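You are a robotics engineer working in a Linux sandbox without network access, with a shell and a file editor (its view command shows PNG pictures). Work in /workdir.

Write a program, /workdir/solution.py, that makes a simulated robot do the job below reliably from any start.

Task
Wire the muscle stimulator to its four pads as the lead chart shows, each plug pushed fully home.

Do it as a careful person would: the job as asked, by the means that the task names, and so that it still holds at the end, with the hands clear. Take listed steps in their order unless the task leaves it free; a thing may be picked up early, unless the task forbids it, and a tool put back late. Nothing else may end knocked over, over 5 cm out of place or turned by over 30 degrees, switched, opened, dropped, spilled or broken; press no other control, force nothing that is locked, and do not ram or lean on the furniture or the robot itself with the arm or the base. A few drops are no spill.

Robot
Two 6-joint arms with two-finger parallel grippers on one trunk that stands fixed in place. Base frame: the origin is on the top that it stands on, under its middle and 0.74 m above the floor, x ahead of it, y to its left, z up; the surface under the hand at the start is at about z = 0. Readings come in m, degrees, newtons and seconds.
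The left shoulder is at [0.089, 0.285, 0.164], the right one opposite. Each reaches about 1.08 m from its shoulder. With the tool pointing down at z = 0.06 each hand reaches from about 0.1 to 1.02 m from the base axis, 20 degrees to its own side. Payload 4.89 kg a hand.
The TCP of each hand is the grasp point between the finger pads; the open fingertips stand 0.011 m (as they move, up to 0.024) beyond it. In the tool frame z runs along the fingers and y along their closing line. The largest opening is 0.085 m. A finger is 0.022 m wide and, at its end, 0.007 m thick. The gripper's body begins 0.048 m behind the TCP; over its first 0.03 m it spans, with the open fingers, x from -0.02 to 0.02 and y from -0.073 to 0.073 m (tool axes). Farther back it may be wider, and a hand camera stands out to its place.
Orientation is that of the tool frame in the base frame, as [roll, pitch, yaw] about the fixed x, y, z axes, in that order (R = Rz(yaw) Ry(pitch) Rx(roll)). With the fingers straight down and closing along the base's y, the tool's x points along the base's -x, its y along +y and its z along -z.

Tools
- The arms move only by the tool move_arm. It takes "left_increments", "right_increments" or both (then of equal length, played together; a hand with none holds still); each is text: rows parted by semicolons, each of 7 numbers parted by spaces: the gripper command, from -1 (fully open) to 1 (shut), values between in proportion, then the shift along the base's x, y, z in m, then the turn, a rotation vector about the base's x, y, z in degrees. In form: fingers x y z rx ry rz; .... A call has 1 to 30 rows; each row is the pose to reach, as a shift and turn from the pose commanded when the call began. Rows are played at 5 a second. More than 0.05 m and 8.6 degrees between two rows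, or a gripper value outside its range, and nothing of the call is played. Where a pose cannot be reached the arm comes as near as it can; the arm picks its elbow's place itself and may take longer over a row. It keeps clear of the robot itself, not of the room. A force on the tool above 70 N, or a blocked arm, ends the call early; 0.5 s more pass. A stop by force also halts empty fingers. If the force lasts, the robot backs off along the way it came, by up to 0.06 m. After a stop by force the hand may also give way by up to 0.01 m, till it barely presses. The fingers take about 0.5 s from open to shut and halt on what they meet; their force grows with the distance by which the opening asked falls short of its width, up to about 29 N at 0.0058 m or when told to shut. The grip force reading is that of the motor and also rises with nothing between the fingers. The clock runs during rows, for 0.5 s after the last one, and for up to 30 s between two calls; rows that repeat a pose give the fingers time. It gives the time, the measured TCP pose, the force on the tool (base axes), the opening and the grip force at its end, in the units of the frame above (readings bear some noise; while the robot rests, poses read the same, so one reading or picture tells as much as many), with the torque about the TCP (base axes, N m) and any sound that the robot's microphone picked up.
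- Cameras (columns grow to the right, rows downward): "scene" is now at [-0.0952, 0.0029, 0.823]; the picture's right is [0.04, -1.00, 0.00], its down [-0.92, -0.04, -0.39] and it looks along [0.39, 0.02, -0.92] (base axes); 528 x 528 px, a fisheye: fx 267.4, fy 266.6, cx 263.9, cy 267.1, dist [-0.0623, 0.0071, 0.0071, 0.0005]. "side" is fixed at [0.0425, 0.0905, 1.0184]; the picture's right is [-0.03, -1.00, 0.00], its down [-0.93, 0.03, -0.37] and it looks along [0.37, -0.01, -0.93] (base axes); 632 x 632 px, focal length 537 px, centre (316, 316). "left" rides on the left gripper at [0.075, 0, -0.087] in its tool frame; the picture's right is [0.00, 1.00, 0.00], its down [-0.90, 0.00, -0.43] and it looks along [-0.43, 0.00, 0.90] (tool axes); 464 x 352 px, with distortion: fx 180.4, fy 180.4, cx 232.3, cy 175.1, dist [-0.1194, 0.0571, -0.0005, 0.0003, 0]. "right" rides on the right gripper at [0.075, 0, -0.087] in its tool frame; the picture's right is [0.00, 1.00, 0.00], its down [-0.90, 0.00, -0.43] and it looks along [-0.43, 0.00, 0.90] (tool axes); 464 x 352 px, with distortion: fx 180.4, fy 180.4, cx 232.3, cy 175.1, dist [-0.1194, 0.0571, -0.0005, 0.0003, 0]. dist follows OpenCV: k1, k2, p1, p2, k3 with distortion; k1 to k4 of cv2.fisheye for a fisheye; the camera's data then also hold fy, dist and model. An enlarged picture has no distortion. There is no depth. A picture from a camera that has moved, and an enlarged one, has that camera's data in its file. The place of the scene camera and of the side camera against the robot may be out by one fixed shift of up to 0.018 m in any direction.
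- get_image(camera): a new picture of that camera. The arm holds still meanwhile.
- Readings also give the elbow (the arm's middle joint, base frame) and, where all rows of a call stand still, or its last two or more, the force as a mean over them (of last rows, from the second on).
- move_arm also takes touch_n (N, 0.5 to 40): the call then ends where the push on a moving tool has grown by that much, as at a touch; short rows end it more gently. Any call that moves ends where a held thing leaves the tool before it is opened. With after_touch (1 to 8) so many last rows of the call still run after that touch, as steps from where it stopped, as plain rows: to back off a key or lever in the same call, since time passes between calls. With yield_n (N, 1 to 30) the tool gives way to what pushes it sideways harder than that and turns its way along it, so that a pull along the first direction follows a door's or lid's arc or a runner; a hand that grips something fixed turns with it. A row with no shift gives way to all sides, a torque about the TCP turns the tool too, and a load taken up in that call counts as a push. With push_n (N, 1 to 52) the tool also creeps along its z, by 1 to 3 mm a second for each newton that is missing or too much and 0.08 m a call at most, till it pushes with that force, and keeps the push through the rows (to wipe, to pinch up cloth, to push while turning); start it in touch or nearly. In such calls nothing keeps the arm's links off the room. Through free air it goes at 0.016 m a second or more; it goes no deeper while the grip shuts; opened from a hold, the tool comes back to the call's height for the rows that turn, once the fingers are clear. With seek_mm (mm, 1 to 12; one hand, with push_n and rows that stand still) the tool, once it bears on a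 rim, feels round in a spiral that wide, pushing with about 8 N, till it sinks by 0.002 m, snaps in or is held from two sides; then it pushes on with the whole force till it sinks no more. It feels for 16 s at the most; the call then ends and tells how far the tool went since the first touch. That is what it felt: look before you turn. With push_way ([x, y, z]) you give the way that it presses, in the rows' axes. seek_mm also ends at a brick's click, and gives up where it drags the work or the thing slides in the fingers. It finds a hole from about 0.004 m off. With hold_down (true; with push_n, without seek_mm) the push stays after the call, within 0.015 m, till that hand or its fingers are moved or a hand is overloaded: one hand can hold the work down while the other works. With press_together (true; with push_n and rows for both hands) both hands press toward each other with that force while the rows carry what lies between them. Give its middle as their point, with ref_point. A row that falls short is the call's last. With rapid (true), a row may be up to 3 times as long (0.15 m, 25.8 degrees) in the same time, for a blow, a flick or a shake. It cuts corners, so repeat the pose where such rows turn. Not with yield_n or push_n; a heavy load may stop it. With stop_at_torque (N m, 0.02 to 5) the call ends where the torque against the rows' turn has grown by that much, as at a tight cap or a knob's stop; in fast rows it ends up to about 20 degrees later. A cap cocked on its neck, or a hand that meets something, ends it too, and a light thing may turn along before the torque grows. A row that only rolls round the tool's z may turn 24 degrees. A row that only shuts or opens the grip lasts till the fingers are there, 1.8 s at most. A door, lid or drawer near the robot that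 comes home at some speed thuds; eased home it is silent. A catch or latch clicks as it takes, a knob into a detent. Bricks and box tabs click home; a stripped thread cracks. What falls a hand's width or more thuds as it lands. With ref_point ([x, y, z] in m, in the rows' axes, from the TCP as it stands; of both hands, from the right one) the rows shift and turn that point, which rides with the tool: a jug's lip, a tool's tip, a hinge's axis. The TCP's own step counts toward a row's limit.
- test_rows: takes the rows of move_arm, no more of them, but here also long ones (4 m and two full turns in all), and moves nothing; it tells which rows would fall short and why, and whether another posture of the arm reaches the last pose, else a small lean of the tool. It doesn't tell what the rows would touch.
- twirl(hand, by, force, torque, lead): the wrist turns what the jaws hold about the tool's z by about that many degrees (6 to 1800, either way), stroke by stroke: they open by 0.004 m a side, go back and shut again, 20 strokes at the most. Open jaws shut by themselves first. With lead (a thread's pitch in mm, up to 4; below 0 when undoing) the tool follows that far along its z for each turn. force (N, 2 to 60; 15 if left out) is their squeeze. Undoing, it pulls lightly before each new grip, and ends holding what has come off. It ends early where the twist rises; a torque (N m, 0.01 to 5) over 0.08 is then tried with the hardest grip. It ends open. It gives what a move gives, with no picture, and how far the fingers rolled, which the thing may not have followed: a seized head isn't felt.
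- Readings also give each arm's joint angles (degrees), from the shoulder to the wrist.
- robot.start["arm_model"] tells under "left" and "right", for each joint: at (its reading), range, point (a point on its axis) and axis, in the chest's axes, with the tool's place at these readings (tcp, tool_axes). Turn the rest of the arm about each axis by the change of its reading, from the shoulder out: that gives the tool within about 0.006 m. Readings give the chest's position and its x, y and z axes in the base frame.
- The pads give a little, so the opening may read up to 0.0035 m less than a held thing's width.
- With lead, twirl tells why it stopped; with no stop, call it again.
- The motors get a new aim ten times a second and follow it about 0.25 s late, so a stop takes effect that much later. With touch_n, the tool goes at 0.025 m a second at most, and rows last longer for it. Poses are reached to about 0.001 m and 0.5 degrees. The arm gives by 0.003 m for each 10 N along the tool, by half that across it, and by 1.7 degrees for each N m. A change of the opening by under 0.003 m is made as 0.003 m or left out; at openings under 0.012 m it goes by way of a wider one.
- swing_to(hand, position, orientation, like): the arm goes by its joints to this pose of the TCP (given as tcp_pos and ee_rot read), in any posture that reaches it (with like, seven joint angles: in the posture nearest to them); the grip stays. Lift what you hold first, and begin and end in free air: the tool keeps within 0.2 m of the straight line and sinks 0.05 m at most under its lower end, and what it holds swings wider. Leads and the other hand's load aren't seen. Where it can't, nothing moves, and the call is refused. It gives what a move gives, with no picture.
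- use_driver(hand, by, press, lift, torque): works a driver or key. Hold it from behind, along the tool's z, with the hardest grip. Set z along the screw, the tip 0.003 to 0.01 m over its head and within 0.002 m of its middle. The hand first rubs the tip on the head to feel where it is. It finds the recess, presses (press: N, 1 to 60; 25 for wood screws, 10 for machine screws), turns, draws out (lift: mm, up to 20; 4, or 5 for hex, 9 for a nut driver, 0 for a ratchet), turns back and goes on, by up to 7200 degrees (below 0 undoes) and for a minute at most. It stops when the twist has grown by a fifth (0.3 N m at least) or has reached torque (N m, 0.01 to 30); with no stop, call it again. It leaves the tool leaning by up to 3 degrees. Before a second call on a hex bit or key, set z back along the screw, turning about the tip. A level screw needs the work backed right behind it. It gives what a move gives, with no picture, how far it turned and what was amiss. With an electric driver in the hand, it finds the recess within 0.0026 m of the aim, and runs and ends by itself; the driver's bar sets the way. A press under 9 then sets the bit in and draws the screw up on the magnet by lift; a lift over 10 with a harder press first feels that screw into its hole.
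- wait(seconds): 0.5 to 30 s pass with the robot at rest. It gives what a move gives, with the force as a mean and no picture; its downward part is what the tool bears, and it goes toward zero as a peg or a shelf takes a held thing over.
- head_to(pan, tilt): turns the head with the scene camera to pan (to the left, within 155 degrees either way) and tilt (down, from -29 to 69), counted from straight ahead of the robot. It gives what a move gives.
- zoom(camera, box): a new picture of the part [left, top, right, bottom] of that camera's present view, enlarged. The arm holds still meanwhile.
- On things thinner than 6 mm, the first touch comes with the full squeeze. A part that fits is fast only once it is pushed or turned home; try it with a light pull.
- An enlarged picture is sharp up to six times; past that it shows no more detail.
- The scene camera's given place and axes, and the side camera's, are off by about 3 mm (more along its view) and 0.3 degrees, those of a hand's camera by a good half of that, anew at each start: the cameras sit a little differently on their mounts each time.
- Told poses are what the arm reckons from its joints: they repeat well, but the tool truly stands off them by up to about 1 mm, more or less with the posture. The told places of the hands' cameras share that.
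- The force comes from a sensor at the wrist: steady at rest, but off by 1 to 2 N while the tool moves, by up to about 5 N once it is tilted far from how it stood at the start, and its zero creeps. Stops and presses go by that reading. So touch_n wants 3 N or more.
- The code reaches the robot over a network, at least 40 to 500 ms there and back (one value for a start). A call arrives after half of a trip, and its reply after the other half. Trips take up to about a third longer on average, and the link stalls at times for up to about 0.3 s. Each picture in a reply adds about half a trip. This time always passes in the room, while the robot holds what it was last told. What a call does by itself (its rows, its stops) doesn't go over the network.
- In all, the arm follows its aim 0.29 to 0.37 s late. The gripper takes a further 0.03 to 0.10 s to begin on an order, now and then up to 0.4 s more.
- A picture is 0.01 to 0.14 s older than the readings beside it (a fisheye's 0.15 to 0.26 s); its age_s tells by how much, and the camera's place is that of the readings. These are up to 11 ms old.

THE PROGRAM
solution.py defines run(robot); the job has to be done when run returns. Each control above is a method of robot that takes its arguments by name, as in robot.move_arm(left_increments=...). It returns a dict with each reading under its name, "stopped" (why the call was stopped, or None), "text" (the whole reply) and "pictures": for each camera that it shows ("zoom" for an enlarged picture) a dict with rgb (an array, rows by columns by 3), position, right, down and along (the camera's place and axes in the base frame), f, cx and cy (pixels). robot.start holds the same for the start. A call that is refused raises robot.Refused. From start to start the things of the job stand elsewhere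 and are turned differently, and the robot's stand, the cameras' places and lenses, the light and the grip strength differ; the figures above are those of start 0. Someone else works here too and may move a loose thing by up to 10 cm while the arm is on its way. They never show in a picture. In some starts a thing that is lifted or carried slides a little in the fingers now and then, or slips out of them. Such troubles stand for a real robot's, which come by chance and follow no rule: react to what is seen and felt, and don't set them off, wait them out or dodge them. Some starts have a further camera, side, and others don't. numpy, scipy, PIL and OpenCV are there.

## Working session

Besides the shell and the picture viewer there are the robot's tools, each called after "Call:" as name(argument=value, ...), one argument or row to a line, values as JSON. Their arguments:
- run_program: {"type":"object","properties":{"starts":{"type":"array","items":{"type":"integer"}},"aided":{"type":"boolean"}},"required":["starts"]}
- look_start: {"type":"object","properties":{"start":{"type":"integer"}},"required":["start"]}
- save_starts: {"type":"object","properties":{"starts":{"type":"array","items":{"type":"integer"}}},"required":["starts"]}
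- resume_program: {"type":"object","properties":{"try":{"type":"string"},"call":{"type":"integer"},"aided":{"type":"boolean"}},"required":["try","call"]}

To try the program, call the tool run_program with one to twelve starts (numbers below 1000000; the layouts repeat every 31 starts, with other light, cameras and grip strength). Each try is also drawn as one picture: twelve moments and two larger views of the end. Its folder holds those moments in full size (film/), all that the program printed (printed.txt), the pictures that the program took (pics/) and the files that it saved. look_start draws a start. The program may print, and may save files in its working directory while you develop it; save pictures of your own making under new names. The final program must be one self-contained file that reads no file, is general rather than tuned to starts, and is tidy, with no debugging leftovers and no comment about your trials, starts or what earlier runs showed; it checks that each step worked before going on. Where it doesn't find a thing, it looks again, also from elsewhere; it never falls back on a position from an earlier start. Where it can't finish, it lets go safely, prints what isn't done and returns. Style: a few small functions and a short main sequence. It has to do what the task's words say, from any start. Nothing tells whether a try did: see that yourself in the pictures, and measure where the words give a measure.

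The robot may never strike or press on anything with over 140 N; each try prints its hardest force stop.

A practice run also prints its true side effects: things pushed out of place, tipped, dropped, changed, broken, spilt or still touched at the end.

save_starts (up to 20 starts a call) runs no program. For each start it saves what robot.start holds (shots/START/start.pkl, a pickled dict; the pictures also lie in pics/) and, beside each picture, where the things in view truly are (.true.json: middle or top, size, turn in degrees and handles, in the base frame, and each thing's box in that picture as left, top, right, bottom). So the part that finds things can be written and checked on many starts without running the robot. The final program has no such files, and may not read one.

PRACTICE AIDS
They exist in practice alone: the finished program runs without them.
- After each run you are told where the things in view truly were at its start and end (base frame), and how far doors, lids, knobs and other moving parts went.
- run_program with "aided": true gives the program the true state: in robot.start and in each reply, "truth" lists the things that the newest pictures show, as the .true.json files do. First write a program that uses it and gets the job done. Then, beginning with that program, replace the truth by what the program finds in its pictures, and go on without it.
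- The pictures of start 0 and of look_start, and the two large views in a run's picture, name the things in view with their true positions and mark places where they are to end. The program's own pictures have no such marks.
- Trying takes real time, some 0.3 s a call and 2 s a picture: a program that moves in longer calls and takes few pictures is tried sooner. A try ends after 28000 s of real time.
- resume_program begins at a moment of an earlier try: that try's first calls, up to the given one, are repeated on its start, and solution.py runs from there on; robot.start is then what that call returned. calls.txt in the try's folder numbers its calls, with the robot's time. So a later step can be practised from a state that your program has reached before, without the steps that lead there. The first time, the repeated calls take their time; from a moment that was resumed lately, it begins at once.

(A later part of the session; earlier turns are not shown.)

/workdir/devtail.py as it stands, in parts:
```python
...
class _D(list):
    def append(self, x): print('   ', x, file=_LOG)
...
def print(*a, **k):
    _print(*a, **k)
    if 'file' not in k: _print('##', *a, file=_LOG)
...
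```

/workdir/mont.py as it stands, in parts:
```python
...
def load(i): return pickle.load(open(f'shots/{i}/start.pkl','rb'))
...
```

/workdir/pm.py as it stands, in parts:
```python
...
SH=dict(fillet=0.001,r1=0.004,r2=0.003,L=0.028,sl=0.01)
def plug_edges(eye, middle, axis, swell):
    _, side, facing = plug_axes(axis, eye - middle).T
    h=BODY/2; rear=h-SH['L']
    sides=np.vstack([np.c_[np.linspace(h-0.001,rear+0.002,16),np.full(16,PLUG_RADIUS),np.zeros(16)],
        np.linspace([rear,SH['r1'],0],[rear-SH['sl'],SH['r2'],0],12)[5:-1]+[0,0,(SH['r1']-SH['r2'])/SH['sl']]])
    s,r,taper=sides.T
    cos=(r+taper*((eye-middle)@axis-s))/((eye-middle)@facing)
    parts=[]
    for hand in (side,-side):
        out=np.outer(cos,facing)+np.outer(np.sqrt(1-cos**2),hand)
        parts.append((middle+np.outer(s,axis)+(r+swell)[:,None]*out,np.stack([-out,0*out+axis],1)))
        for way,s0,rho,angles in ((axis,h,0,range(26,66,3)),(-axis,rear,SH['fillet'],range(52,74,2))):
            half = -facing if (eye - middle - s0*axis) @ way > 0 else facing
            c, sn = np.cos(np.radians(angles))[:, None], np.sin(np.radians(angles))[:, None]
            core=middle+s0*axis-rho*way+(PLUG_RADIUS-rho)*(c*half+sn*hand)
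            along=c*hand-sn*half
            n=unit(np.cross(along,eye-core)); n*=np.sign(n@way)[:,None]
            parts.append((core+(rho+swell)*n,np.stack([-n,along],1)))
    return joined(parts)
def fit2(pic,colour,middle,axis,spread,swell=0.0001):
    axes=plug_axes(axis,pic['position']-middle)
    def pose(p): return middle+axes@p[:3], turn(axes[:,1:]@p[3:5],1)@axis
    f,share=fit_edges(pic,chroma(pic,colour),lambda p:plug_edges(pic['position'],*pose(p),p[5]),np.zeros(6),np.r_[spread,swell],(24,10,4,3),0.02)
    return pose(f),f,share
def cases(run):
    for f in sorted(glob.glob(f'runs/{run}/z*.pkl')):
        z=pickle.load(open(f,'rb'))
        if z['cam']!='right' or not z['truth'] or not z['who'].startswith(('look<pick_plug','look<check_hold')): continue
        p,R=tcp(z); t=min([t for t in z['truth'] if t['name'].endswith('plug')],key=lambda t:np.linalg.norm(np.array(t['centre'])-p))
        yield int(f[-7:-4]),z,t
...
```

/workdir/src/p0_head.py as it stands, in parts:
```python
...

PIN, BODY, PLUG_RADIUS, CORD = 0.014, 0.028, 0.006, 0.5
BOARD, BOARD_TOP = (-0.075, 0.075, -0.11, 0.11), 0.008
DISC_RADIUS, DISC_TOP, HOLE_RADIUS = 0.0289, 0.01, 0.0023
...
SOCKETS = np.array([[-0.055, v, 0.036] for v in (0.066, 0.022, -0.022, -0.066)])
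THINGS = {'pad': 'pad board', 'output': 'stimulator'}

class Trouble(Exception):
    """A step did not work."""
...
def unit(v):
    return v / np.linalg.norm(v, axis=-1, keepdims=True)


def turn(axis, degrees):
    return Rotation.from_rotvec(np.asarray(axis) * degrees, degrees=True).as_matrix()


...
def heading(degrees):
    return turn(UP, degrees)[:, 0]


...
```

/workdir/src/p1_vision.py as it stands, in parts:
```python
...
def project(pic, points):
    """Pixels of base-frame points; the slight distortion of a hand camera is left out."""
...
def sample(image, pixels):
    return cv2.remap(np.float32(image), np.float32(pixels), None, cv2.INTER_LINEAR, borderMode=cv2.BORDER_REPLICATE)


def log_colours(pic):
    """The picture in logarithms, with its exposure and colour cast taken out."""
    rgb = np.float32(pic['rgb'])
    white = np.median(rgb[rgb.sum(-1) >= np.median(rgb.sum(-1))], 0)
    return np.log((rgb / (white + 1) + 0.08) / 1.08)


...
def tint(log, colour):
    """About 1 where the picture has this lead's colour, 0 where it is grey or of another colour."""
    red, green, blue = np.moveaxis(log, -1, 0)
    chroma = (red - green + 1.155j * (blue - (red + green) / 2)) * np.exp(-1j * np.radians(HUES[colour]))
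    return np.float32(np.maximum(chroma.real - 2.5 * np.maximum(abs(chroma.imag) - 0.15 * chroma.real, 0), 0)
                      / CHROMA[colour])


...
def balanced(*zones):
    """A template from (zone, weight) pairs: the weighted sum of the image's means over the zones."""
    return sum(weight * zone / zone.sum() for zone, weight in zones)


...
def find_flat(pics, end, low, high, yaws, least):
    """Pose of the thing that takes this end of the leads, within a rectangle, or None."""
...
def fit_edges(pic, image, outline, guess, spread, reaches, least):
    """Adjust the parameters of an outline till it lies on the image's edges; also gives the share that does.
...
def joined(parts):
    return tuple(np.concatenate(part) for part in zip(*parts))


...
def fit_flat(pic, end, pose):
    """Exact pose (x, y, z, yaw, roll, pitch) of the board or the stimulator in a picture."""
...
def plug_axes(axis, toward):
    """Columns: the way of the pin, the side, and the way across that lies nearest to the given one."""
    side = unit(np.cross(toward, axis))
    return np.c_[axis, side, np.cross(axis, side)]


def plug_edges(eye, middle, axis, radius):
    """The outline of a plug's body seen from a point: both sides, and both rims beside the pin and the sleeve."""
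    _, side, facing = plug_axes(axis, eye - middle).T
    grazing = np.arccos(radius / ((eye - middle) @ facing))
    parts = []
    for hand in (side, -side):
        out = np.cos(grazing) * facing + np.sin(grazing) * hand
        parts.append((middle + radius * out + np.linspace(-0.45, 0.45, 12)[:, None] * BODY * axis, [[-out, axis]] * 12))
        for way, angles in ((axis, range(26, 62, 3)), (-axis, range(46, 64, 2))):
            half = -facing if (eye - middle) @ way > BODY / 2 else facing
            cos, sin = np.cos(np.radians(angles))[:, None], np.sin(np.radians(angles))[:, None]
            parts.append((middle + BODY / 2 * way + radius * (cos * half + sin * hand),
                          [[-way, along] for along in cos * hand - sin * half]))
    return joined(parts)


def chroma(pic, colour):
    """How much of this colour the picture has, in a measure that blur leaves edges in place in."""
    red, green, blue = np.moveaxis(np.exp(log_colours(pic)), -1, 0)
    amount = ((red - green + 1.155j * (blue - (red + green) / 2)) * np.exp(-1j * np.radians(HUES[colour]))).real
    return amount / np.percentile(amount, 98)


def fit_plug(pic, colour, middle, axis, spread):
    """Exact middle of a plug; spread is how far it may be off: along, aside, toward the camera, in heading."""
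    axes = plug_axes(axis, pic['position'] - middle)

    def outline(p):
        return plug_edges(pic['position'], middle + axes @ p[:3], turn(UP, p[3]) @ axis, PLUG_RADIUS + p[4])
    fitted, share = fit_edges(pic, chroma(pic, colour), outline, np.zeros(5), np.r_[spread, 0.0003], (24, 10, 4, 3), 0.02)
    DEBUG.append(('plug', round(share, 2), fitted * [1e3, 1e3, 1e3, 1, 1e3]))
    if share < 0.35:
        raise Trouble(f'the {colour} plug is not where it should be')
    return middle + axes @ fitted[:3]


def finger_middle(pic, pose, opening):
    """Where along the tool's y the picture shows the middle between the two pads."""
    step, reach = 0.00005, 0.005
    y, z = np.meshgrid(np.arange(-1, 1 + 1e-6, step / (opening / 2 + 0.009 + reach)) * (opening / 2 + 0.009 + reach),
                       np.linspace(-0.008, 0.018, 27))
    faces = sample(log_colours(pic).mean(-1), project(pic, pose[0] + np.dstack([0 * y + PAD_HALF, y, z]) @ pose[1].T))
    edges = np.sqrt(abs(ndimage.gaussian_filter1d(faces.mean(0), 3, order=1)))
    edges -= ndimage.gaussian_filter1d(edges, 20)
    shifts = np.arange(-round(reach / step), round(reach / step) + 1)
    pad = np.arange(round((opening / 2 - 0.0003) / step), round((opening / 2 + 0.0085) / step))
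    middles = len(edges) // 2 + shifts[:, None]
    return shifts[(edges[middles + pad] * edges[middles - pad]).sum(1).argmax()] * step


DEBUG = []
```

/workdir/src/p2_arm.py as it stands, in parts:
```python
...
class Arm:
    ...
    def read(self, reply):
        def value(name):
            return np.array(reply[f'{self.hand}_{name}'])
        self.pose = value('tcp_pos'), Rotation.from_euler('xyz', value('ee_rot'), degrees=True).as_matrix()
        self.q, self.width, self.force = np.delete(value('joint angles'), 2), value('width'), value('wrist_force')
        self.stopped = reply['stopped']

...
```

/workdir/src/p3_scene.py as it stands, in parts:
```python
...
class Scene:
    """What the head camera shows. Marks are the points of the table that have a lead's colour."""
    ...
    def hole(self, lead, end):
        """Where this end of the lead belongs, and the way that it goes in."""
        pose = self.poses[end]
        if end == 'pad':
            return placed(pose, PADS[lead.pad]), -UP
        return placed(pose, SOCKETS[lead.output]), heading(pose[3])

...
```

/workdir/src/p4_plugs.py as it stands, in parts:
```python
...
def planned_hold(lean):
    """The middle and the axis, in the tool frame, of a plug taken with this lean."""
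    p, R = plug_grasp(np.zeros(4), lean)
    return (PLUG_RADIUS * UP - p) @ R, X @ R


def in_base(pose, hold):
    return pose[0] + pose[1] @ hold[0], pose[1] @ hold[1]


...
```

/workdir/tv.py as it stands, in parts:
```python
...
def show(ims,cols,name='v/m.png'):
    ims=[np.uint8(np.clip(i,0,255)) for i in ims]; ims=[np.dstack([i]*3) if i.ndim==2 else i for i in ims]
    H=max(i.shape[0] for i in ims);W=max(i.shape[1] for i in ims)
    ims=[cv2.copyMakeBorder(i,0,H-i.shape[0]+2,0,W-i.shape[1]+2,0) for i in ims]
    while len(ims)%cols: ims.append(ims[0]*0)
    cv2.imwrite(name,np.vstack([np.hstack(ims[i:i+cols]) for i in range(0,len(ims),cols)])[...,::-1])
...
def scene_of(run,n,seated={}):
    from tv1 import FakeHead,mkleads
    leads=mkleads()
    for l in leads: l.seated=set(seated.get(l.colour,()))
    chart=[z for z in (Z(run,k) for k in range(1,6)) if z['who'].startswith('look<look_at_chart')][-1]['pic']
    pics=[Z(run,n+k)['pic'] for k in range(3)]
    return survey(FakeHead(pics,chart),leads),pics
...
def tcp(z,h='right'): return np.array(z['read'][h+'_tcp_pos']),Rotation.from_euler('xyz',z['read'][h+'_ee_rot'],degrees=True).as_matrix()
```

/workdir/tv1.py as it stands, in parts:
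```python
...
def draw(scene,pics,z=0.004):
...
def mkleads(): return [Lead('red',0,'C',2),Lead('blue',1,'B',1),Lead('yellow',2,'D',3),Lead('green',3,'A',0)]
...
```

```bash
cd /workdir; cat > pm2.py <<'E'
from pm import *
import pm
C=[]
for run in sys.argv[1:]:
  for n,z,t in cases(run):
    if 'pick_plug<wire' not in z['who'] or 'check' in z['who']: continue
    p,R=tcp(z); pic=z['pic']; lean=np.degrees(np.arccos(-R[2,2])); mid,ax=in_base((p,R),planned_hold(lean))
    (m,a),f,share=fit2(pic,t['name'][:-5],mid,ax,(0.003,0.003,0.003,5,3))
    pts,up=plug_edges(pic['position'],m,a,f[5]); img=cv2.GaussianBlur(np.float32(chroma(pic,t['name'][:-5])),(0,0),0.8)
    px=project(pic,pts); al=project(pic,pts+1e-4*up[:,1])-px; nr=unit(al[:,::-1]*[1,-1]); nr*=np.sign(((project(pic,pts+1e-4*up[:,0])-px)*nr).sum(1))[:,None]
    off=np.arange(-4,4.1,.25); pr=sample(img,px[:,None]+off[:,None]*nr[:,None]); sl=(pr[:,8:]-pr[:,:-8])/2; off=off[4:-4]; w=np.maximum(sl-0.6*sl.max(1,keepdims=True),0)+1e-12; e=(w*off).sum(1)/w.sum(1)
    C.append((pic,m,a,f[5],px+e[:,None]*nr,nr,sl.max(1),90-t['tilt'],t,R,lean))
    e2=(e.reshape(2,-1)).mean(0)
    print(n,t['name'][:3],round(lean),'body',e2[:16].reshape(4,4).mean(1).round(2).tolist(),'sleeve',e2[16:22].reshape(3,2).mean(1).round(2).tolist(),'front',e2[22:36].reshape(2,7).mean(1).round(2).tolist(),'rear',e2[36:46].reshape(2,5).mean(1).round(2).tolist())
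keys=['fillet','r1','r2','L']
def res(x,show=False):
    for k,v in zip(keys,x): SH[k]=v/1e3
    out=[(x[3]-28)/0.05]
    for c,q in zip(C,x[4:].reshape(-1,6)):
        pic,m,a,sw,e,nr,st,tilt,t,R,lean=c; axes=plug_axes(a,pic['position']-m)
        mm,aa=m+axes@q[:3]/1e3,turn(axes[:,1:]@q[3:5],1)@a
        r=((project(pic,plug_edges(pic['position'],mm,aa,q[5]/1e3)[0])-e)*nr).sum(1)*(st>0.02)/0.3
        out+=list(np.sign(r)*np.sqrt(np.log1p(r*r)))+[(np.degrees(-np.arcsin(aa[2]))-tilt)/0.3*2]
        if show: print(t['name'][:3],round(lean),'swell',q[5].round(3),'pitch',np.degrees(-np.arcsin(aa[2])).round(1),tilt,'err',((mm+0.002*aa-t['centre'])@R*1e3))
    return np.array(out)
x=least_squares(res,np.r_[1,4,3,28,np.tile([0,0,0,0,0,-0.14],len(C))],diff_step=1e-3,x_scale=0.1).x
print(x[:4].round(2).tolist()); res(x,True)
E
python pm2.py 018_start11
```

```text
10 red 42 body [-0.05, -0.04, -0.17, -0.19] sleeve [0.75, 0.89, 1.11] front [-0.02, 0.05] rear [-0.1, 0.03]
21 red 7 body [-0.03, -0.1, 0.01, -0.11] sleeve [0.06, 0.19, 0.37] front [0.08, -0.09] rear [-0.09, 0.07]
41 blu 48 body [-0.1, -0.05, -0.05, -0.17] sleeve [0.87, 1.14, 1.36] front [-0.01, 0.04] rear [-0.04, 0.04]
53 blu 7 body [-0.14, -0.07, -0.0, 0.28] sleeve [-0.04, 0.15, 0.31] front [0.11, -0.11] rear [-0.07, 0.07]
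73 yel 48 body [-0.15, -0.12, -0.12, 0.04] sleeve [0.58, 0.75, 0.99] front [-0.02, 0.03] rear [-0.17, 0.12]
85 yel 7 body [-0.18, 0.15, 0.17, -0.04] sleeve [-0.07, 0.1, 0.24] front [0.02, -0.03] rear [0.07, -0.1]
125 gre 48 body [-0.3, -0.21, 0.06, -0.1] sleeve [0.69, 0.82, 0.97] front [-0.04, 0.05] rear [-0.11, 0.1]
137 gre 7 body [0.03, -0.13, -0.01, -0.04] sleeve [0.05, 0.39, 0.79] front [0.07, -0.09] rear [-0.05, 0.06]
[0.95, 3.97, 2.78, 28.25]
red 42 swell -0.055 pitch 0.0 0 err [-1.4  1.3  3.3]
red 7 swell 0.026 pitch 3.0 3 err [-0.7  1.3  4.5]
blu 48 swell 0.004 pitch 0.0 0 err [-1.1  0.8  4.2]
blu 7 swell -0.005 pitch 0.0 0 err [-0.8  0.9  3.9]
yel 48 swell -0.079 pitch 0.0 0 err [-1.1  1.4  2.9]
yel 7 swell 0.022 pitch 0.0 0 err [-1.8  1.3  4.1]
gre 48 swell -0.038 pitch -0.0 0 err [-0.3  1.7  4.2]
gre 7 swell -0.016 pitch 8.0 8 err [-0.7  0.9  4. ]
```

```bash
cd /workdir; python pm.py 018_start11 r2=0.0028 | grep TABLE;  python pm.py 018_start11 r2=0.0028 L=0.0282; python pm.py 016_start11 r2=0.0028 L=0.0282
```

```text
10 TABLE red lean 42 share 1.00 pitch 0.7 true 0 swell -0.117 centre err [-0.6  1.9] tip change [0. 0.]
21 TABLE red lean 7 share 1.00 pitch 2.9 true 3 swell -0.054 centre err [0.1 2.9] tip change [0. 0.]
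41 TABLE blu lean 48 share 1.00 pitch 0.6 true 0 swell -0.075 centre err [-0.2  2.6] tip change [0. 0.]
53 TABLE blu lean 7 share 1.00 pitch -0.1 true 0 swell -0.086 centre err [0.  2.3] tip change [0. 0.]
73 TABLE yel lean 48 share 1.00 pitch 0.7 true 0 swell -0.138 centre err [-0.3  1.6] tip change [0. 0.]
85 TABLE yel lean 7 share 1.00 pitch 0.7 true 0 swell -0.041 centre err [-1.3  3. ] tip change [0. 0.]
125 TABLE gre lean 48 share 1.00 pitch 0.1 true 0 swell -0.093 centre err [0.5 2.8] tip change [0. 0.]
137 TABLE gre lean 7 share 1.00 pitch 7.5 true 8 swell -0.090 centre err [0.1 2.5] tip change [0. 0.]
10 TABLE red lean 42 share 1.00 pitch 0.3 true 0 swell -0.069 centre err [-1.3  3. ] tip change [0. 0.]
11       red lean 42 share 0.74 pitch 0.7 true 0 swell -0.092 centre err [-1.4  3. ] tip change [ 0. -0.]
14       red lean 42 share 0.73 pitch -1.7 true 0 swell -0.041 centre err [-1.6  3.7] tip change [-0.2 -0.7]
21 TABLE red lean 7 share 1.00 pitch 2.7 true 3 swell -0.012 centre err [-0.4  3.8] tip change [0. 0.]
22       red lean 7 share 0.79 pitch 2.7 true 3 swell -0.042 centre err [-0.3  3.7] tip change [0.4 0.4]
25       red lean 7 share 0.77 pitch 2.8 true 3 swell -0.012 centre err [-1.2  3.7] tip change [-0.9  0.9]
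41 TABLE blu lean 48 share 1.00 pitch 0.3 true 0 swell -0.024 centre err [-0.8  3.7] tip change [0. 0.]
42       blu lean 48 share 0.72 pitch 0.9 true 0 swell -0.044 centre err [-1.1  3.3] tip change [0.6 0.2]
45       blu lean 48 share 0.72 pitch 0.9 true 0 swell -0.030 centre err [-0.8  3.3] tip change [-0.2  0.4]
53 TABLE blu lean 7 share 1.00 pitch -0.4 true 0 swell -0.049 centre err [-0.4  3.1] tip change [0. 0.]
54       blu lean 7 share 0.76 pitch -0.8 true 0 swell 0.016 centre err [-1.5  5. ] tip change [-1.2  1.7]
57       blu lean 7 share 0.65 pitch -1.6 true 0 swell 0.062 centre err [-1.9  4.3] tip change [-1.7  2. ]
73 TABLE yel lean 48 share 1.00 pitch 0.4 true 0 swell -0.092 centre err [-0.9  2.6] tip change [0. 0.]
74       yel lean 48 share 0.70 pitch 1.0 true 0 swell -0.140 centre err [-0.9  3.2] tip change [-0.   0.4]
77       yel lean 48 share 0.73 pitch -3.3 true 0 swell 0.117 centre err [-3.4  6.4] tip change [1.  2.2]
85 TABLE yel lean 7 share 1.00 pitch 0.5 true 0 swell -0.001 centre err [-1.7  3.8] tip change [0. 0.]
86       yel lean 7 share 0.72 pitch -0.3 true 0 swell 0.072 centre err [-2.   4.9] tip change [-0.3  1.2]
89       yel lean 7 share 0.72 pitch -0.7 true 0 swell 0.080 centre err [-2.1  5.5] tip change [-0.8  1. ]
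125 TABLE gre lean 48 share 1.00 pitch -0.2 true 0 swell -0.048 centre err [-0.1  3.9] tip change [0. 0.]
126       gre lean 48 share 0.73 pitch -0.2 true 0 swell -0.068 centre err [-0.7  3.9] tip change [0.4 0.3]
129       gre lean 48 share 0.71 pitch -0.2 true 0 swell -0.004 centre err [-1.2  4. ] tip change [-0.5  1.2]
137 TABLE gre lean 7 share 1.00 pitch 7.3 true 8 swell -0.045 centre err [-0.4  3.4] tip change [0. 0.]
138       gre lean 7 share 0.72 pitch 8.0 true 8 swell 0.006 centre err [-1.5  4.1] tip change [-0.8  1.9]
141       gre lean 7 share 0.63 pitch 7.0 true 8 swell 0.025 centre err [-1.5  4.6] tip change [-1.7  2.1]
143       gre lean 7 share 0.69 pitch 7.8 true 8 swell -0.007 centre err [-1.7  3.8] tip change [-1.4  1.9]
10 TABLE red lean 43 share 0.91 pitch -0.1 true 0 swell -0.074 centre err [-1.1  2.9] tip change [0. 0.]
11       red lean 43 share 0.73 pitch 0.2 true 0 swell -0.073 centre err [-1.3  2.8] tip change [-0.4  0.5]
14       red lean 43 share 0.72 pitch -0.1 true 0 swell -0.037 centre err [-0.8  3.3] tip change [-0.8  0.5]
16       red lean 43 share 0.71 pitch -0.2 true 0 swell -0.023 centre err [-1.1  3.5] tip change [-0.4  0.7]
18       red lean 43 share 0.73 pitch 0.3 true 0 swell -0.037 centre err [-1.3  3.9] tip change [-0.7  0.9]
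20       red lean 43 share 0.72 pitch -0.5 true 0 swell -0.020 centre err [-1.   3.7] tip change [-0.8  0.5]
22       red lean 43 share 0.71 pitch -0.3 true 0 swell -0.004 centre err [-0.9  3.8] tip change [-0.6  1.2]
24       red lean 43 share 0.72 pitch -0.0 true 0 swell -0.006 centre err [-1.4  3.1] tip change [-0.8  0.7]
26       red lean 43 share 0.72 pitch -0.1 true 0 swell -0.002 centre err [-1.1  3.4] tip change [-0.4  0.9]
28       red lean 43 share 0.72 pitch -0.4 true 0 swell -0.021 centre err [-0.5  3.3] tip change [-0.9  0.7]
34 TABLE red lean 12 share 1.00 pitch -0.4 true 0 swell -0.035 centre err [-1.4  3.1] tip change [0. 0.]
35       red lean 12 share 0.79 pitch 0.1 true 0 swell -0.005 centre err [-1.6  4.6] tip change [-0.   1.6]
```

```bash
cd /workdir; awk '/^2[1-9][0-9] |^##|pinch|landing/' runs/018_start11/log.txt | cut -c1-170 | sed -n '3,75p'
```

```text
    ('pinch', 'left', array([0.5415, 0.568 , 0.    , 0.    ]), 0, 0.24840742742518793)
    ('landing', (array([ 0.14, -0.06,  0.  ,  0.  ]), -90))
210 z087 look<carry<wire_end right real 754
211 t318 find_hole<wire_end<work r [0.2803 0.3719 0.1268] [-175, -7, -5] F [0.9, -0.7, -0.2] w 0.0119 24.9 
212 z088 look<find_hole<wire_end right real 761
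213 z089 look<check_hold<find_hole right real 762
214 t320 find_hole<wire_end<work r [0.2527 0.3746 0.0585] [-175, -7, -5] F [0.4, 0.3, 0.2] w 0.0119 24.7 
215 t322 find_hole<wire_end<work r [0.2593 0.3743 0.0566] [-175, -6, -5] F [-5.9, 0.4, -3.3] w 0.0119 24.8 
216 t322 push_home<wire_end<work r [0.27   0.3728 0.0568] [-175, -6, -5] F [-10.5, -2.4, 1.2] w 0.0119 24.7 
217 t323 push_home<wire_end<work r [0.2696 0.3727 0.0567] [-175, -6, -5] F [-1.6, -0.7, 0.2] w 0.0119 25.3 
218 z090 look<wire_end<work right real 792
219 t324 grip<let_go<wire_end r [0.27   0.3727 0.0569] [-175, -6, -5] F [0.1, -0.1, -0.4] w 0.0255 0.1 
220 t326 let_go<wire_end<work r [0.2657 0.3697 0.1566] [-175, -6, -5] F [0.6, -0.1, -0.8] w 0.0255 0.0 
221 t331 travel<park<withdraw r [ 0.007  -0.0854  0.6574] [-176, 5, -74] F [1.1, -0.1, -0.4] w 0.0255 0.0 
222 t334 travel<park<withdraw r [-0.039  -0.2132  0.6715] [-180, 0, -100] F [1.0, 0.0, -0.4] w 0.0255 0.0 
223 z091 look<look_over<survey scene real 813
224 z092 look<look_over<survey scene real 814
225 z093 look<look_over<survey scene real 816
226 z094 look<run<run scene real 819
227 z095 look<run<run scene real 821
    ('pinch', 'left', array([  0.2355,   0.4795,   0.    , 170.    ]), 20, 0.03059411708155671)
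    ('landing', (array([ 0.22, -0.04,  0.  ,  0.  ]), 90))
228 t341 travel<move_lead<work l [0.3029 0.4459 0.1639] [179, -18, 164] F [-0.8, -0.4, 1.1] w 0.0157 0.0 
229 t342 travel<move_lead<work l [0.2635 0.4743 0.1104] [-180, -20, 170] F [-1.0, -1.1, 0.5] w 0.0157 0.2 
230 z096 look<sight<move_lead left real 832
231 t344 come_down<move_lead<work l [0.2368 0.4713 0.0458] [180, -20, 167] F [-1.0, -0.1, 1.3] w 0.0157 0.1 
232 t346 come_down<move_lead<work l [0.2335 0.4716 0.0266] [180, -20, 167] F [-1.3, 0.3, 1.5] w 0.0157 0.0 stopped in row 6 (left hand): the force on the tool changed by 
233 t347 grip<take<move_lead l [0.2335 0.4716 0.0273] [180, -20, 167] F [-1.8, -1.4, 2.8] w 0.0035 21.2 
234 t350 move_lead<work<run l [0.2339 0.4717 0.0761] [180, -20, 167] F [-0.4, -0.1, -1.2] w 0.0032 20.9 
235 z097 look<move_lead<work left real 878
236 t354 move_lead<work<run l [0.2335 0.4791 0.4673] [-180, -20, 170] F [-1.3, 0.1, -0.6] w 0.0032 21.0 
237 t356 move_lead<work<run l [0.2334 0.4801 0.5459] [180, -20, 170] F [-1.1, -0.3, -0.3] w 0.0032 21.0 
238 z098 look<move_lead<work left real 925
239 t361 move_lead<work<run l [ 0.2199 -0.0154  0.5454] [-179, -1, 94] F [-0.1, 0.6, 0.3] w 0.0032 20.2 
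240 t365 move_lead<work<run l [ 0.22   -0.0398  0.081 ] [-180, 0, 90] F [-0.3, 0.0, 0.2] w 0.0032 20.8 
241 t367 move_lead<work<run l [ 0.2911 -0.0404  0.0333] [-180, 0, 90] F [-3.5, 0.0, 11.1] w 0.0028 24.6 
242 t369 grip<let_go<move_lead l [ 0.2919 -0.0402  0.0331] [-179, -1, 90] F [-0.6, 0.2, 0.7] w 0.0157 0.1 
243 t370 let_go<move_lead<work l [ 0.2911 -0.0407  0.1295] [-180, 0, 90] F [0.2, 0.4, 0.3] w 0.0157 0.1 
244 t375 travel<park<withdraw l [-0.0268  0.1765  0.6575] [180, 0, 99] F [0.0, 0.0, 0.2] w 0.0157 0.0 
245 t376 travel<park<withdraw l [-0.0395  0.2135  0.6722] [180, 0, 100] F [0.0, 0.2, 0.1] w 0.0157 0.1 
246 z099 look<look_over<survey scene real 974
247 z100 look<look_over<survey scene real 975
248 z101 look<look_over<survey scene real 976
249 z102 look<run<run scene real 980
250 z103 look<run<run scene real 981
    ('pinch', 'right', array([ 0.3915, -0.1925,  0.    , 60.    ]), -20, 0.20606855655339573)
    ('landing', (array([ 0.22, -0.04,  0.  ,  0.  ]), 90))
251 t385 travel<move_lead<work r [ 0.3104 -0.0339  0.3306] [-170, 8, 131] F [0.5, 0.9, -0.1] w 0.0157 0.3 
252 t388 travel<move_lead<work r [ 0.4057 -0.168   0.1097] [-180, 20, 60] F [1.0, 1.6, 0.3] w 0.0157 0.0 
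253 z104 look<sight<move_lead right real 990
254 t390 come_down<move_lead<work r [ 0.3865 -0.1852  0.0462] [-180, 20, 60] F [1.2, 1.4, 0.0] w 0.0157 0.0 
255 t392 come_down<move_lead<work r [ 0.3848 -0.188   0.0283] [180, 20, 60] F [0.8, 2.0, 2.0] w 0.0157 0.2 stopped in row 6 (right hand): the force on the tool changed by
## green lead: something lies in the way of the fingers
256 t393 grip<let_go<withdraw r [ 0.3846 -0.1879  0.0271] [180, 20, 60] F [0.6, 1.9, 0.2] w 0.0255 0.0 
257 t394 let_go<withdraw<run r [ 0.3913 -0.1762  0.1253] [180, 20, 60] F [0.6, 1.4, 0.3] w 0.0255 0.1 
258 t399 travel<park<withdraw r [ 0.1395 -0.0447  0.5157] [-173, 0, -171] F [1.3, 1.1, -0.6] w 0.0255 0.0 
259 t402 travel<park<withdraw r [-0.0395 -0.2136  0.6718] [180, 0, -100] F [1.3, 0.2, 0.0] w 0.0255 0.1 
260 z105 look<look_over<survey scene real 1004
261 z106 look<look_over<survey scene real 1005
262 z107 look<look_over<survey scene real 1006
263 z108 look<run<run scene real 1009
264 z109 look<run<run scene real 1010
    ('pinch', 'right', array([ 0.39 , -0.191,  0.   , 60.   ]), -20, 0.20194368026754403)
    ('landing', (array([ 0.22, -0.04,  0.  ,  0.  ]), 90))
265 t410 travel<move_lead<work r [ 0.3088 -0.0335  0.331 ] [-170, 8, 131] F [0.9, 1.6, 0.5] w 0.0157 0.2 
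266 t413 travel<move_lead<work r [ 0.4045 -0.1659  0.1107] [-180, 20, 60] F [0.8, 1.5, -0.1] w 0.0157 0.1 
267 z110 look<sight<move_lead right real 1019
268 t414 come_down<move_lead<work r [ 0.3847 -0.1855  0.0455] [-180, 20, 60] F [0.5, 1.7, -0.1] w 0.0157 0.1 
269 t416 come_down<move_lead<work r [ 0.3831 -0.1888  0.0283] [-180, 20, 60] F [0.8, 1.7, 2.4] w 0.0157 0.2 stopped in row 6 (right hand): the force on the tool changed b
## green lead: something lies in the way of the fingers
270 t418 grip<let_go<withdraw r [ 0.3831 -0.1888  0.0282] [-180, 20, 60] F [0.8, 1.7, 0.4] w 0.0255 0.0 
271 t419 let_go<withdraw<run r [ 0.3901 -0.1763  0.1253] [-180, 20, 60] F [1.0, 1.6, -0.2] w 0.0255 0.1 
272 t424 travel<park<withdraw r [ 0.1394 -0.0452  0.5154] [-173, 0, -171] F [0.4, 0.3, -0.5] w 0.0255 0.0 
```

```bash
cd /workdir; cat tv1.py; grep -n "stopped" runs/018_start11/log.txt | cut -c1-60,120-260 | head -40; python - <<'E'
from tv import *
from tv1 import draw
S={c:('pad','output') for c in ('red','blue','yellow')}
ims=[]
for n in (91,99,119):
    sc,pics=scene_of('018_start11',n,S); ims.append(draw(sc,pics))
show(ims,1)
E
```

```text
from tv import *
import sys
def draw(scene,pics,z=0.004):
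    step=0.002; xy=grid((0,-0.5),(0.66,1.0),step); im=np.ascontiguousarray(np.uint8(np.clip(vis(top_view(pics,at_height(xy,z)))*1.1,0,255))[::-1,::-1])
    def px(p): return (int(round((1.0-p[1])/step)),int(round((0.66-p[0])/step)))
    for p in scene.clutter: cv2.circle(im,px(p),0,(255,0,255),-1)
    cv2.line(im,px((0,scene.wall)),px((0.66,scene.wall)),(255,0,255),1)
    for c in HUES:
        for p in scene.cords[c]: cv2.line(im,px(p[:3]-0.004*heading(p[3])),px(p[:3]+0.004*heading(p[3])),(0,0,0),1)
        for p in scene.plugs[c]: cv2.circle(im,px(p),5,(255,255,255),1); cv2.line(im,px(p),px(p[:3]+0.035*heading(p[3])),(0,255,255),1)
    for pose,box in ((scene.poses['pad'],BOARD),(scene.poses['output'],CASE)):
        cv2.polylines(im,[np.int32([px(placed(pose,[u,v,0])) for u,v in ((box[0],box[2]),(box[1],box[2]),(box[1],box[3]),(box[0],box[3]))])],True,(255,128,0),1)
    return im
class FakeHead(Head):
    def __init__(s,pics,chart=None): s.pics=list(pics); s.chart=chart
    def look_over(s,*a): return s.pics.pop(0)
def mkleads(): return [Lead('red',0,'C',2),Lead('blue',1,'B',1),Lead('yellow',2,'D',3),Lead('green',3,'A',0)]
def chartpic(pics):
    for p in pics:
        try: find_bars(p); return p
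        except Trouble: pass
if __name__=='__main__':
    ims=[]
    for i in map(int,sys.argv[1:]):
        pics,T=survey_data(i); t0=time.time(); sc=survey(FakeHead(pics,chartpic(pics)),mkleads()); ims.append(draw(sc,pics)); print(i,round(time.time()-t0,1),round(sc.wall,3),[len(sc.cords[c]) for c in HUES],[len(sc.plugs[c]) for c in HUES])
    show(ims,2)
118:74 t105 come_down<move_lead<work r [ 0.586  -0.1688  0.0n row 6 (right hand): the force on the tool changed by as much as was asked; the commanded pose now lies on the row's line, as far along as t
235:153 t227 come_down<move_lead<work l [0.5374 0.5649 0.024ow 6 (left hand): the force on the tool changed by as much as was asked; the commanded pose now lies on the row's line, as far along as the t
352:232 t346 come_down<move_lead<work l [0.2335 0.4716 0.026in row 6 (left hand): the force on the tool changed by as much as was asked; the commanded pose now lies on the row's line, as far along as t
383:255 t392 come_down<move_lead<work r [ 0.3848 -0.188   0.in row 6 (right hand): the force on the tool changed by as much as was asked; the commanded pose now lies on the row's line, as far along as 
404:269 t416 come_down<move_lead<work r [ 0.3831 -0.1888  0. in row 6 (right hand): the force on the tool changed by as much as was asked; the commanded pose now lies on the row's line, as far along as
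425:283 t440 come_down<move_lead<work r [ 0.3945 -0.1593  0.in row 6 (right hand): the force on the tool changed by as much as was asked; the commanded pose now lies on the row's line, as far along as 
515:345 t530 find_hole<wire_end<work r [0.2568 0.3199 0.0535row 6 (right hand): the force on the tool changed by as much as was asked; the commanded pose now lies on the row's line, as far along as the
521:349 t536 find_hole<wire_end<work r [0.259  0.3195 0.0551 row 6 (right hand): the force on the tool changed by as much as was asked; the commanded pose now lies on the row's line, as far along as th
530:355 t543 find_hole<wire_end<work r [0.2604 0.3189 0.0524 row 6 (right hand): the force on the tool changed by as much as was asked; the commanded pose now lies on the row's line, as far along as th
533:357 t546 find_hole<wire_end<work r [0.2603 0.3181 0.0505 row 6 (right hand): the force on the tool changed by as much as was asked; the commanded pose now lies on the row's line, as far along as th
```

View /workdir/v/m.png

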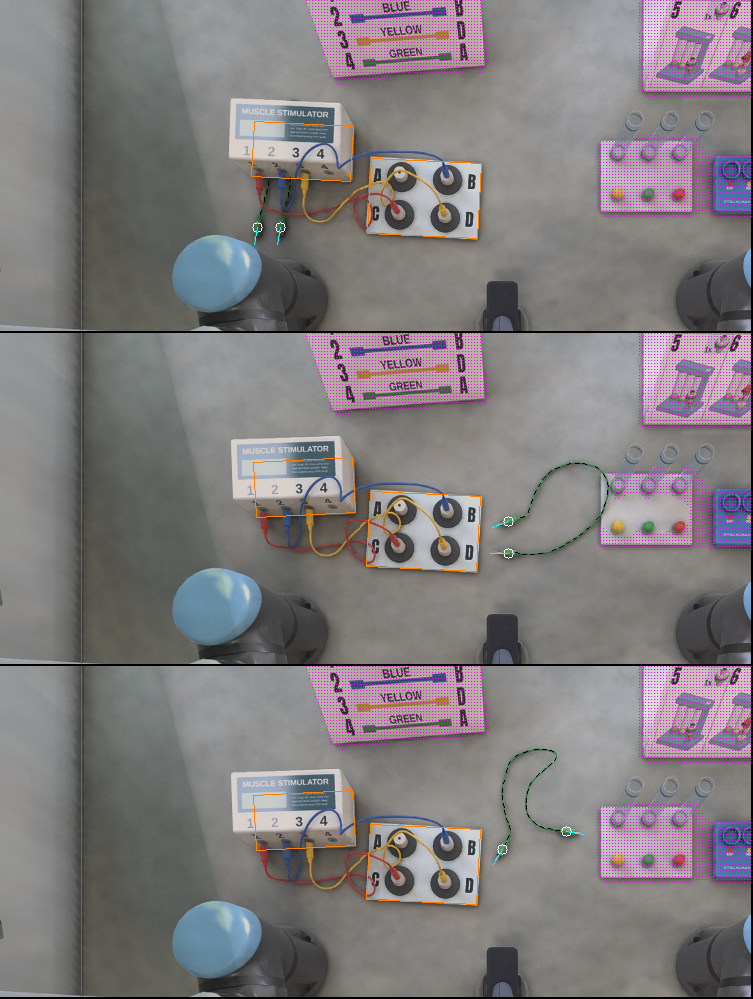

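```bash
cd /workdir; grep -A1 -B1 "stopped" runs/018_start11/log.txt | cut -c1-150 | head -24;  grep -m1 "stopped" runs/018_start11/log.txt; grep -B1 peck runs/018_start11/log.txt | cut -c1-130
```

```text
73 t103 come_down<move_lead<work r [ 0.5862 -0.1688  0.0449] [-180, 0, 147] F [1.8, -0.2, 0.4] w 0.0157 0.0 
74 t105 come_down<move_lead<work r [ 0.586  -0.1688  0.0243] [180, 0, 147] F [0.8, 0.1, 0.9] w 0.0157 0.1 stopped in row 6 (right hand): the force on 
75 t106 grip<take<move_lead r [ 0.586  -0.1687  0.0242] [180, 0, 147] F [0.7, 0.3, 0.4] w 0.0032 25.1 
--
152 t225 come_down<move_lead<work l [0.5376 0.5649 0.0448] [-180, 0, 3] F [-0.1, 0.4, 0.7] w 0.0164 0.0 
153 t227 come_down<move_lead<work l [0.5374 0.5649 0.0243] [-180, 0, 3] F [0.1, 0.4, 1.3] w 0.0164 0.0 stopped in row 6 (left hand): the force on the 
154 t228 grip<take<move_lead l [0.5373 0.5649 0.0244] [-180, 0, 3] F [-0.3, 0.5, 0.8] w 0.0032 24.7 
--
231 t344 come_down<move_lead<work l [0.2368 0.4713 0.0458] [180, -20, 167] F [-1.0, -0.1, 1.3] w 0.0157 0.1 
232 t346 come_down<move_lead<work l [0.2335 0.4716 0.0266] [180, -20, 167] F [-1.3, 0.3, 1.5] w 0.0157 0.0 stopped in row 6 (left hand): the force on 
233 t347 grip<take<move_lead l [0.2335 0.4716 0.0273] [180, -20, 167] F [-1.8, -1.4, 2.8] w 0.0035 21.2 
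--
254 t390 come_down<move_lead<work r [ 0.3865 -0.1852  0.0462] [-180, 20, 60] F [1.2, 1.4, 0.0] w 0.0157 0.0 
255 t392 come_down<move_lead<work r [ 0.3848 -0.188   0.0283] [180, 20, 60] F [0.8, 2.0, 2.0] w 0.0157 0.2 stopped in row 6 (right hand): the force on
## green lead: something lies in the way of the fingers
--
268 t414 come_down<move_lead<work r [ 0.3847 -0.1855  0.0455] [-180, 20, 60] F [0.5, 1.7, -0.1] w 0.0157 0.1 
269 t416 come_down<move_lead<work r [ 0.3831 -0.1888  0.0283] [-180, 20, 60] F [0.8, 1.7, 2.4] w 0.0157 0.2 stopped in row 6 (right hand): the force o
## green lead: something lies in the way of the fingers
--
282 t438 come_down<move_lead<work r [ 0.3948 -0.1594  0.0444] [180, 0, 77] F [0.7, 0.4, 0.4] w 0.0157 0.1 
283 t440 come_down<move_lead<work r [ 0.3945 -0.1593  0.0242] [-180, 0, 77] F [1.0, 1.1, 0.7] w 0.0157 0.0 stopped in row 6 (right hand): the force on
284 t441 grip<take<move_lead r [ 0.3945 -0.1593  0.0241] [-180, 0, 77] F [0.9, 0.7, 0.5] w 0.0028 25.2 
--
74 t105 come_down<move_lead<work r [ 0.586  -0.1688  0.0243] [180, 0, 147] F [0.8, 0.1, 0.9] w 0.0157 0.1 stopped in row 6 (right hand): the force on the tool changed by as much as was asked; the commanded pose now lies on the row's line, as far along as the tool got
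29 t37 find_hole<wire_end<work r [0.2176 0.1847 0.0636] [-180, 48, -120] F [2.7, -1.8, 4.0] w 0.0119 24.4 
    ('peck', 'red', 'pad', (0, 0), 3.9, (array([-0.0054,  0.0013,  0.0247]), array([ 0.742 , -0.    ,  0.6704])))
--
57 t78 find_hole<wire_end<work r [0.2466 0.4464 0.0544] [-145, -5, -3] F [-2.9, -2.7, 0.8] w 0.0115 24.6 
    ('peck', 'red', 'output', (0, 0), 3.4, (array([0.0063, 0.0017, 0.0235]), array([ 0.9928, -0.    ,  0.1201])))
--
107 t159 find_hole<wire_end<work r [0.3088 0.0933 0.0654] [180, 42, -45] F [1.5, -0.5, 5.9] w 0.0119 25.3 
    ('peck', 'blue', 'pad', (0, 0), 4.7, (array([-0.006 ,  0.0019,  0.0259]), array([ 0.6678, -0.    ,  0.7443])))
--
135 t197 find_hole<wire_end<work r [0.2556 0.4135 0.0563] [-165, -6, -4] F [-4.7, 1.5, -3.5] w 0.0115 25.2 
    ('peck', 'blue', 'output', (0, 0), 3.4, (array([0.0047, 0.002 , 0.0247]), array([ 0.9928, -0.    ,  0.1201])))
--
187 t283 find_hole<wire_end<work r [0.2078 0.0976 0.0646] [-180, 42, -135] F [2.6, -0.1, 2.1] w 0.0119 24.9 
    ('peck', 'yellow', 'pad', (0, 0), 4.4, (array([-0.0065,  0.0011,  0.0253]), array([ 0.6704, -0.    ,  0.742 ])))
--
215 t322 find_hole<wire_end<work r [0.2593 0.3743 0.0566] [-175, -6, -5] F [-5.9, 0.4, -3.3] w 0.0119 24.8 
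    ('peck', 'yellow', 'output', (0, 0), 3.8, (array([0.0044, 0.002 , 0.025 ]), array([ 0.993 , -0.    ,  0.1184])))
--
316 t492 find_hole<wire_end<work r [0.3137 0.184  0.0647] [-180, 42, -45] F [2.3, 3.6, 4.9] w 0.0119 24.3 
    ('peck', 'green', 'pad', (0, 0), 4.0, (array([-0.0063,  0.0018,  0.0247]), array([ 0.6691, -0.    ,  0.7431])))
--
345 t530 find_hole<wire_end<work r [0.2568 0.3199 0.0535] [-180, -7, 2] F [0.4, 0.9, 0.1] w 0.0115 25.0 stopped in row 6 (right ha
    ('peck', 'green', 'output', (0, 0), 0.1, (array([0.0061, 0.0019, 0.0209]), array([ 0.9921, -0.    ,  0.1253])))
--
347 t533 find_hole<wire_end<work r [0.259  0.3196 0.0517] [-180, -7, 2] F [-8.1, -0.1, -0.8] w 0.0115 24.5 
    ('peck', 'green', 'output', (0, 1.6), 2.3, (array([0.0061, 0.0019, 0.0209]), array([ 0.9921, -0.    ,  0.1253])))
--
349 t536 find_hole<wire_end<work r [0.259  0.3195 0.0551] [-180, -7, 2] F [0.1, 1.1, -0.3] w 0.0115 25.0 stopped in row 6 (right h
    ('peck', 'green', 'output', (0, -1.6), 2.4, (array([0.0061, 0.0019, 0.0209]), array([ 0.9921, -0.    ,  0.1253])))
--
355 t543 find_hole<wire_end<work r [0.2604 0.3189 0.0524] [180, -7, 3] F [-0.6, 0.4, -0.3] w 0.0115 25.3 stopped in row 6 (right h
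    ('peck', 'green', 'output', (0, 0.8), 1.4, (array([0.0062, 0.0015, 0.021 ]), array([ 0.9921, -0.    ,  0.1253])))
--
357 t546 find_hole<wire_end<work r [0.2603 0.3181 0.0505] [-180, -7, 3] F [-0.2, 0.7, 0.3] w 0.0115 25.0 stopped in row 6 (right h
    ('peck', 'green', 'output', (0, 3.2), 1.3, (array([0.0062, 0.0015, 0.021 ]), array([ 0.9921, -0.    ,  0.1253])))
--
359 t549 find_hole<wire_end<work r [0.2637 0.3184 0.0571] [180, -7, 3] F [-4.6, -1.1, 1.9] w 0.0115 24.5 
    ('peck', 'green', 'output', (0, -3.2), 4.8, (array([0.0062, 0.0015, 0.021 ]), array([ 0.9921, -0.    ,  0.1253])))
```

```bash
cd /workdir; python - <<'E'
import re
s=open('src/p0_head.py').read()
s=s.replace("PIN, BODY, PLUG_RADIUS, CORD = 0.014, 0.028, 0.006, 0.5\n","PIN, BODY, PLUG_RADIUS, FILLET, CORD = 0.014, 0.0282, 0.006, 0.001, 0.5\nSLEEVE, SLEEVE_RADII = 0.01, (0.004, 0.0028)\n")
open('src/p0_head.py','w').write(s)
s=open('src/p1_vision.py').read()
a=s.index('def plug_edges'); b=s.index('def chroma(')
s=s[:a]+'''def plug_edges(eye, middle, axis, swell):
    """The outline of a plug seen from a point: the sides of its body and its sleeve, and the body's rims."""
    _, side, facing = plug_axes(axis, eye - middle).T
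    profile = np.vstack([np.linspace((BODY / 2 - 0.001, PLUG_RADIUS), (0.002 - BODY / 2, PLUG_RADIUS), 16),
                         np.linspace((-BODY / 2, SLEEVE_RADII[0]), (-BODY / 2 - SLEEVE, SLEEVE_RADII[1]), 12)[5:-1]])
    along, radius, parts = profile[:, :1], profile[:, 1:], []
    grazing = radius / ((eye - middle) @ facing)
    for hand in (side, -side):
        out = grazing * facing + np.sqrt(1 - grazing ** 2) * hand
        parts.append((middle + along * axis + (radius + swell) * out, [[-normal, axis] for normal in out]))
        for way, fillet, angles in ((axis, 0, range(26, 66, 3)), (-axis, FILLET, range(52, 74, 2))):
            half = -facing if (eye - middle) @ way > BODY / 2 else facing
            cos, sin = np.cos(np.radians(angles))[:, None], np.sin(np.radians(angles))[:, None]
            core = middle + (BODY / 2 - fillet) * way + (PLUG_RADIUS - fillet) * (cos * half + sin * hand)
            normal = unit(np.cross(cos * hand - sin * half, eye - core))
            normal *= np.sign(normal @ way)[:, None]
            parts.append((core + (fillet + swell) * normal, np.stack([-normal, cos * hand - sin * half], 1)))
    return joined(parts)


'''+s[b:]
a=s.index('def fit_plug'); b=s.index('def finger_middle')
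s=s[:a]+'''def fit_plug(pic, colour, middle, axis, spread):
    """Exact middle and axis of a plug; spread is how far it may be off: along, aside, in depth, pitch and heading."""
    axes = plug_axes(axis, pic['position'] - middle)

    def pose(p):
        return middle + axes @ p[:3], turn(axes[:, 1:] @ p[3:5], 1) @ axis
    fitted, share = fit_edges(pic, chroma(pic, colour), lambda p: plug_edges(pic['position'], *pose(p), p[5]),
                              np.zeros(6), np.r_[spread, 0.0001], (24, 10, 4, 3), 0.02)
    DEBUG.append(('plug', round(float(share), 2), fitted * [1e3, 1e3, 1e3, 1, 1, 1e3]))
    if share < 0.35:
        raise Trouble(f'the {colour} plug is not where it should be')
    return pose(fitted)


def seat_gap(pic, colour, hole, way):
    """How far the plug in a hole stands out from home, or None if no plug of this colour is seen there."""
    _, side, facing = plug_axes(way, pic['position'] - hole).T
    step, flank = 0.00025, 0.0046
    out = np.arange(-0.03, 0.07, step)
    lines = hole - out[:, None] * way + np.array([[-flank], [flank]])[..., None] * side
    flanks = np.clip(sample(tint(log_colours(pic), colour), project(pic, lines)), 0, 0.6).mean(0) / 0.6
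    slant = abs((pic['position'] - hole) @ way / ((pic['position'] - hole) @ facing))
    half, gaps = BODY / 2 + slant * np.sqrt(PLUG_RADIUS ** 2 - flank ** 2), np.arange(-0.003, PIN, step)
    beyond = abs(out - BODY / 2 - gaps[:, None]) - half
    scores = np.array([flanks @ balanced((row < 0, 0.5), (abs(row + 0.002) < 0.002, 0.5), (abs(row - 0.002) < 0.002, -1))
                       for row in beyond])
    DEBUG.append(('seat', colour, round(float(scores.max()), 2), round(float(gaps[scores.argmax()] * 1e3), 1)))
    return gaps[scores.argmax()] if scores.max() > 0.25 else None


'''+s[b:]
open('src/p1_vision.py','w').write(s)
E
cat > seat.py <<'E'
from tv import *
from tv1 import mkleads
import sys
run=sys.argv[1]
for f in sorted(glob.glob(f'runs/{run}/z*.pkl')):
    z=pickle.load(open(f,'rb'))
    if not z['who'].startswith(('look<run','look<check_seats')) or not z['truth']: continue
    pic=z['pic']; T={t['name']:t for t in z['truth']}
    def off(n): return np.linalg.norm(project(pic,T[n]['centre'])-[pic['rgb'].shape[1]/2,pic['rgb'].shape[0]/2]) if n in T else 1e9
    end='pad' if off('pad board')<off('muscle stimulator') else 'output'; t=T[THINGS[end]]
    true=np.array([*t['centre'][:2],0,t['yaw']+90])
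    pose=find_flat([pic],end,true[:2]-0.03,true[:2]+0.03,true[3]+np.arange(-9,10,3),0.3); DEBUG.clear()
    pose=fit_flat(pic,end,pose); sc=Scene.__new__(Scene); sc.poses={end:pose}; st=Scene.__new__(Scene); st.poses={end:true}; out=[]
    for l in mkleads():
        g=seat_gap(pic,l.colour,*sc.hole(l,end)); h,w=st.hole(l,end)
        tg=[float((h-0.012*w-p['centre'])@w*1e3) for p in z['truth'] if p['name']==l.colour+' plug' and np.linalg.norm(h-0.016*w-p['centre'])<0.012]
        out.append(f"{l.colour[0]} {DEBUG[-1][2]:.2f} {DEBUG[-1][3] if g is not None else '-'}/{round(tg[0],1) if tg else '-'}".ljust(18))
    print(f[-8:-4],end[:3],DEBUG[0][1],*out,pose[2:3]*1e3,pose[4:])
E
python seat.py 018_start11
```

```text
Traceback (most recent call last):
  File "/workdir/seat.py", line 10, in <module>
    end='pad' if off('pad board')<off('muscle stimulator') else 'output'; t=T[THINGS[end]]
                                                                            ~^^^^^^^^^^^^^
KeyError: 'stimulator'
```

```bash
cd /workdir; sed -i "s/'output': 'stimulator'}/'output': 'muscle stimulator'}/" src/p0_head.py; python seat.py 018_start11
```

```text
Traceback (most recent call last):
  File "/workdir/seat.py", line 10, in <module>
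    end='pad' if off('pad board')<off('muscle stimulator') else 'output'; t=T[THINGS[end]]
                                                                            ~^^^^^^^^^^^^^
KeyError: 'muscle stimulator'
```

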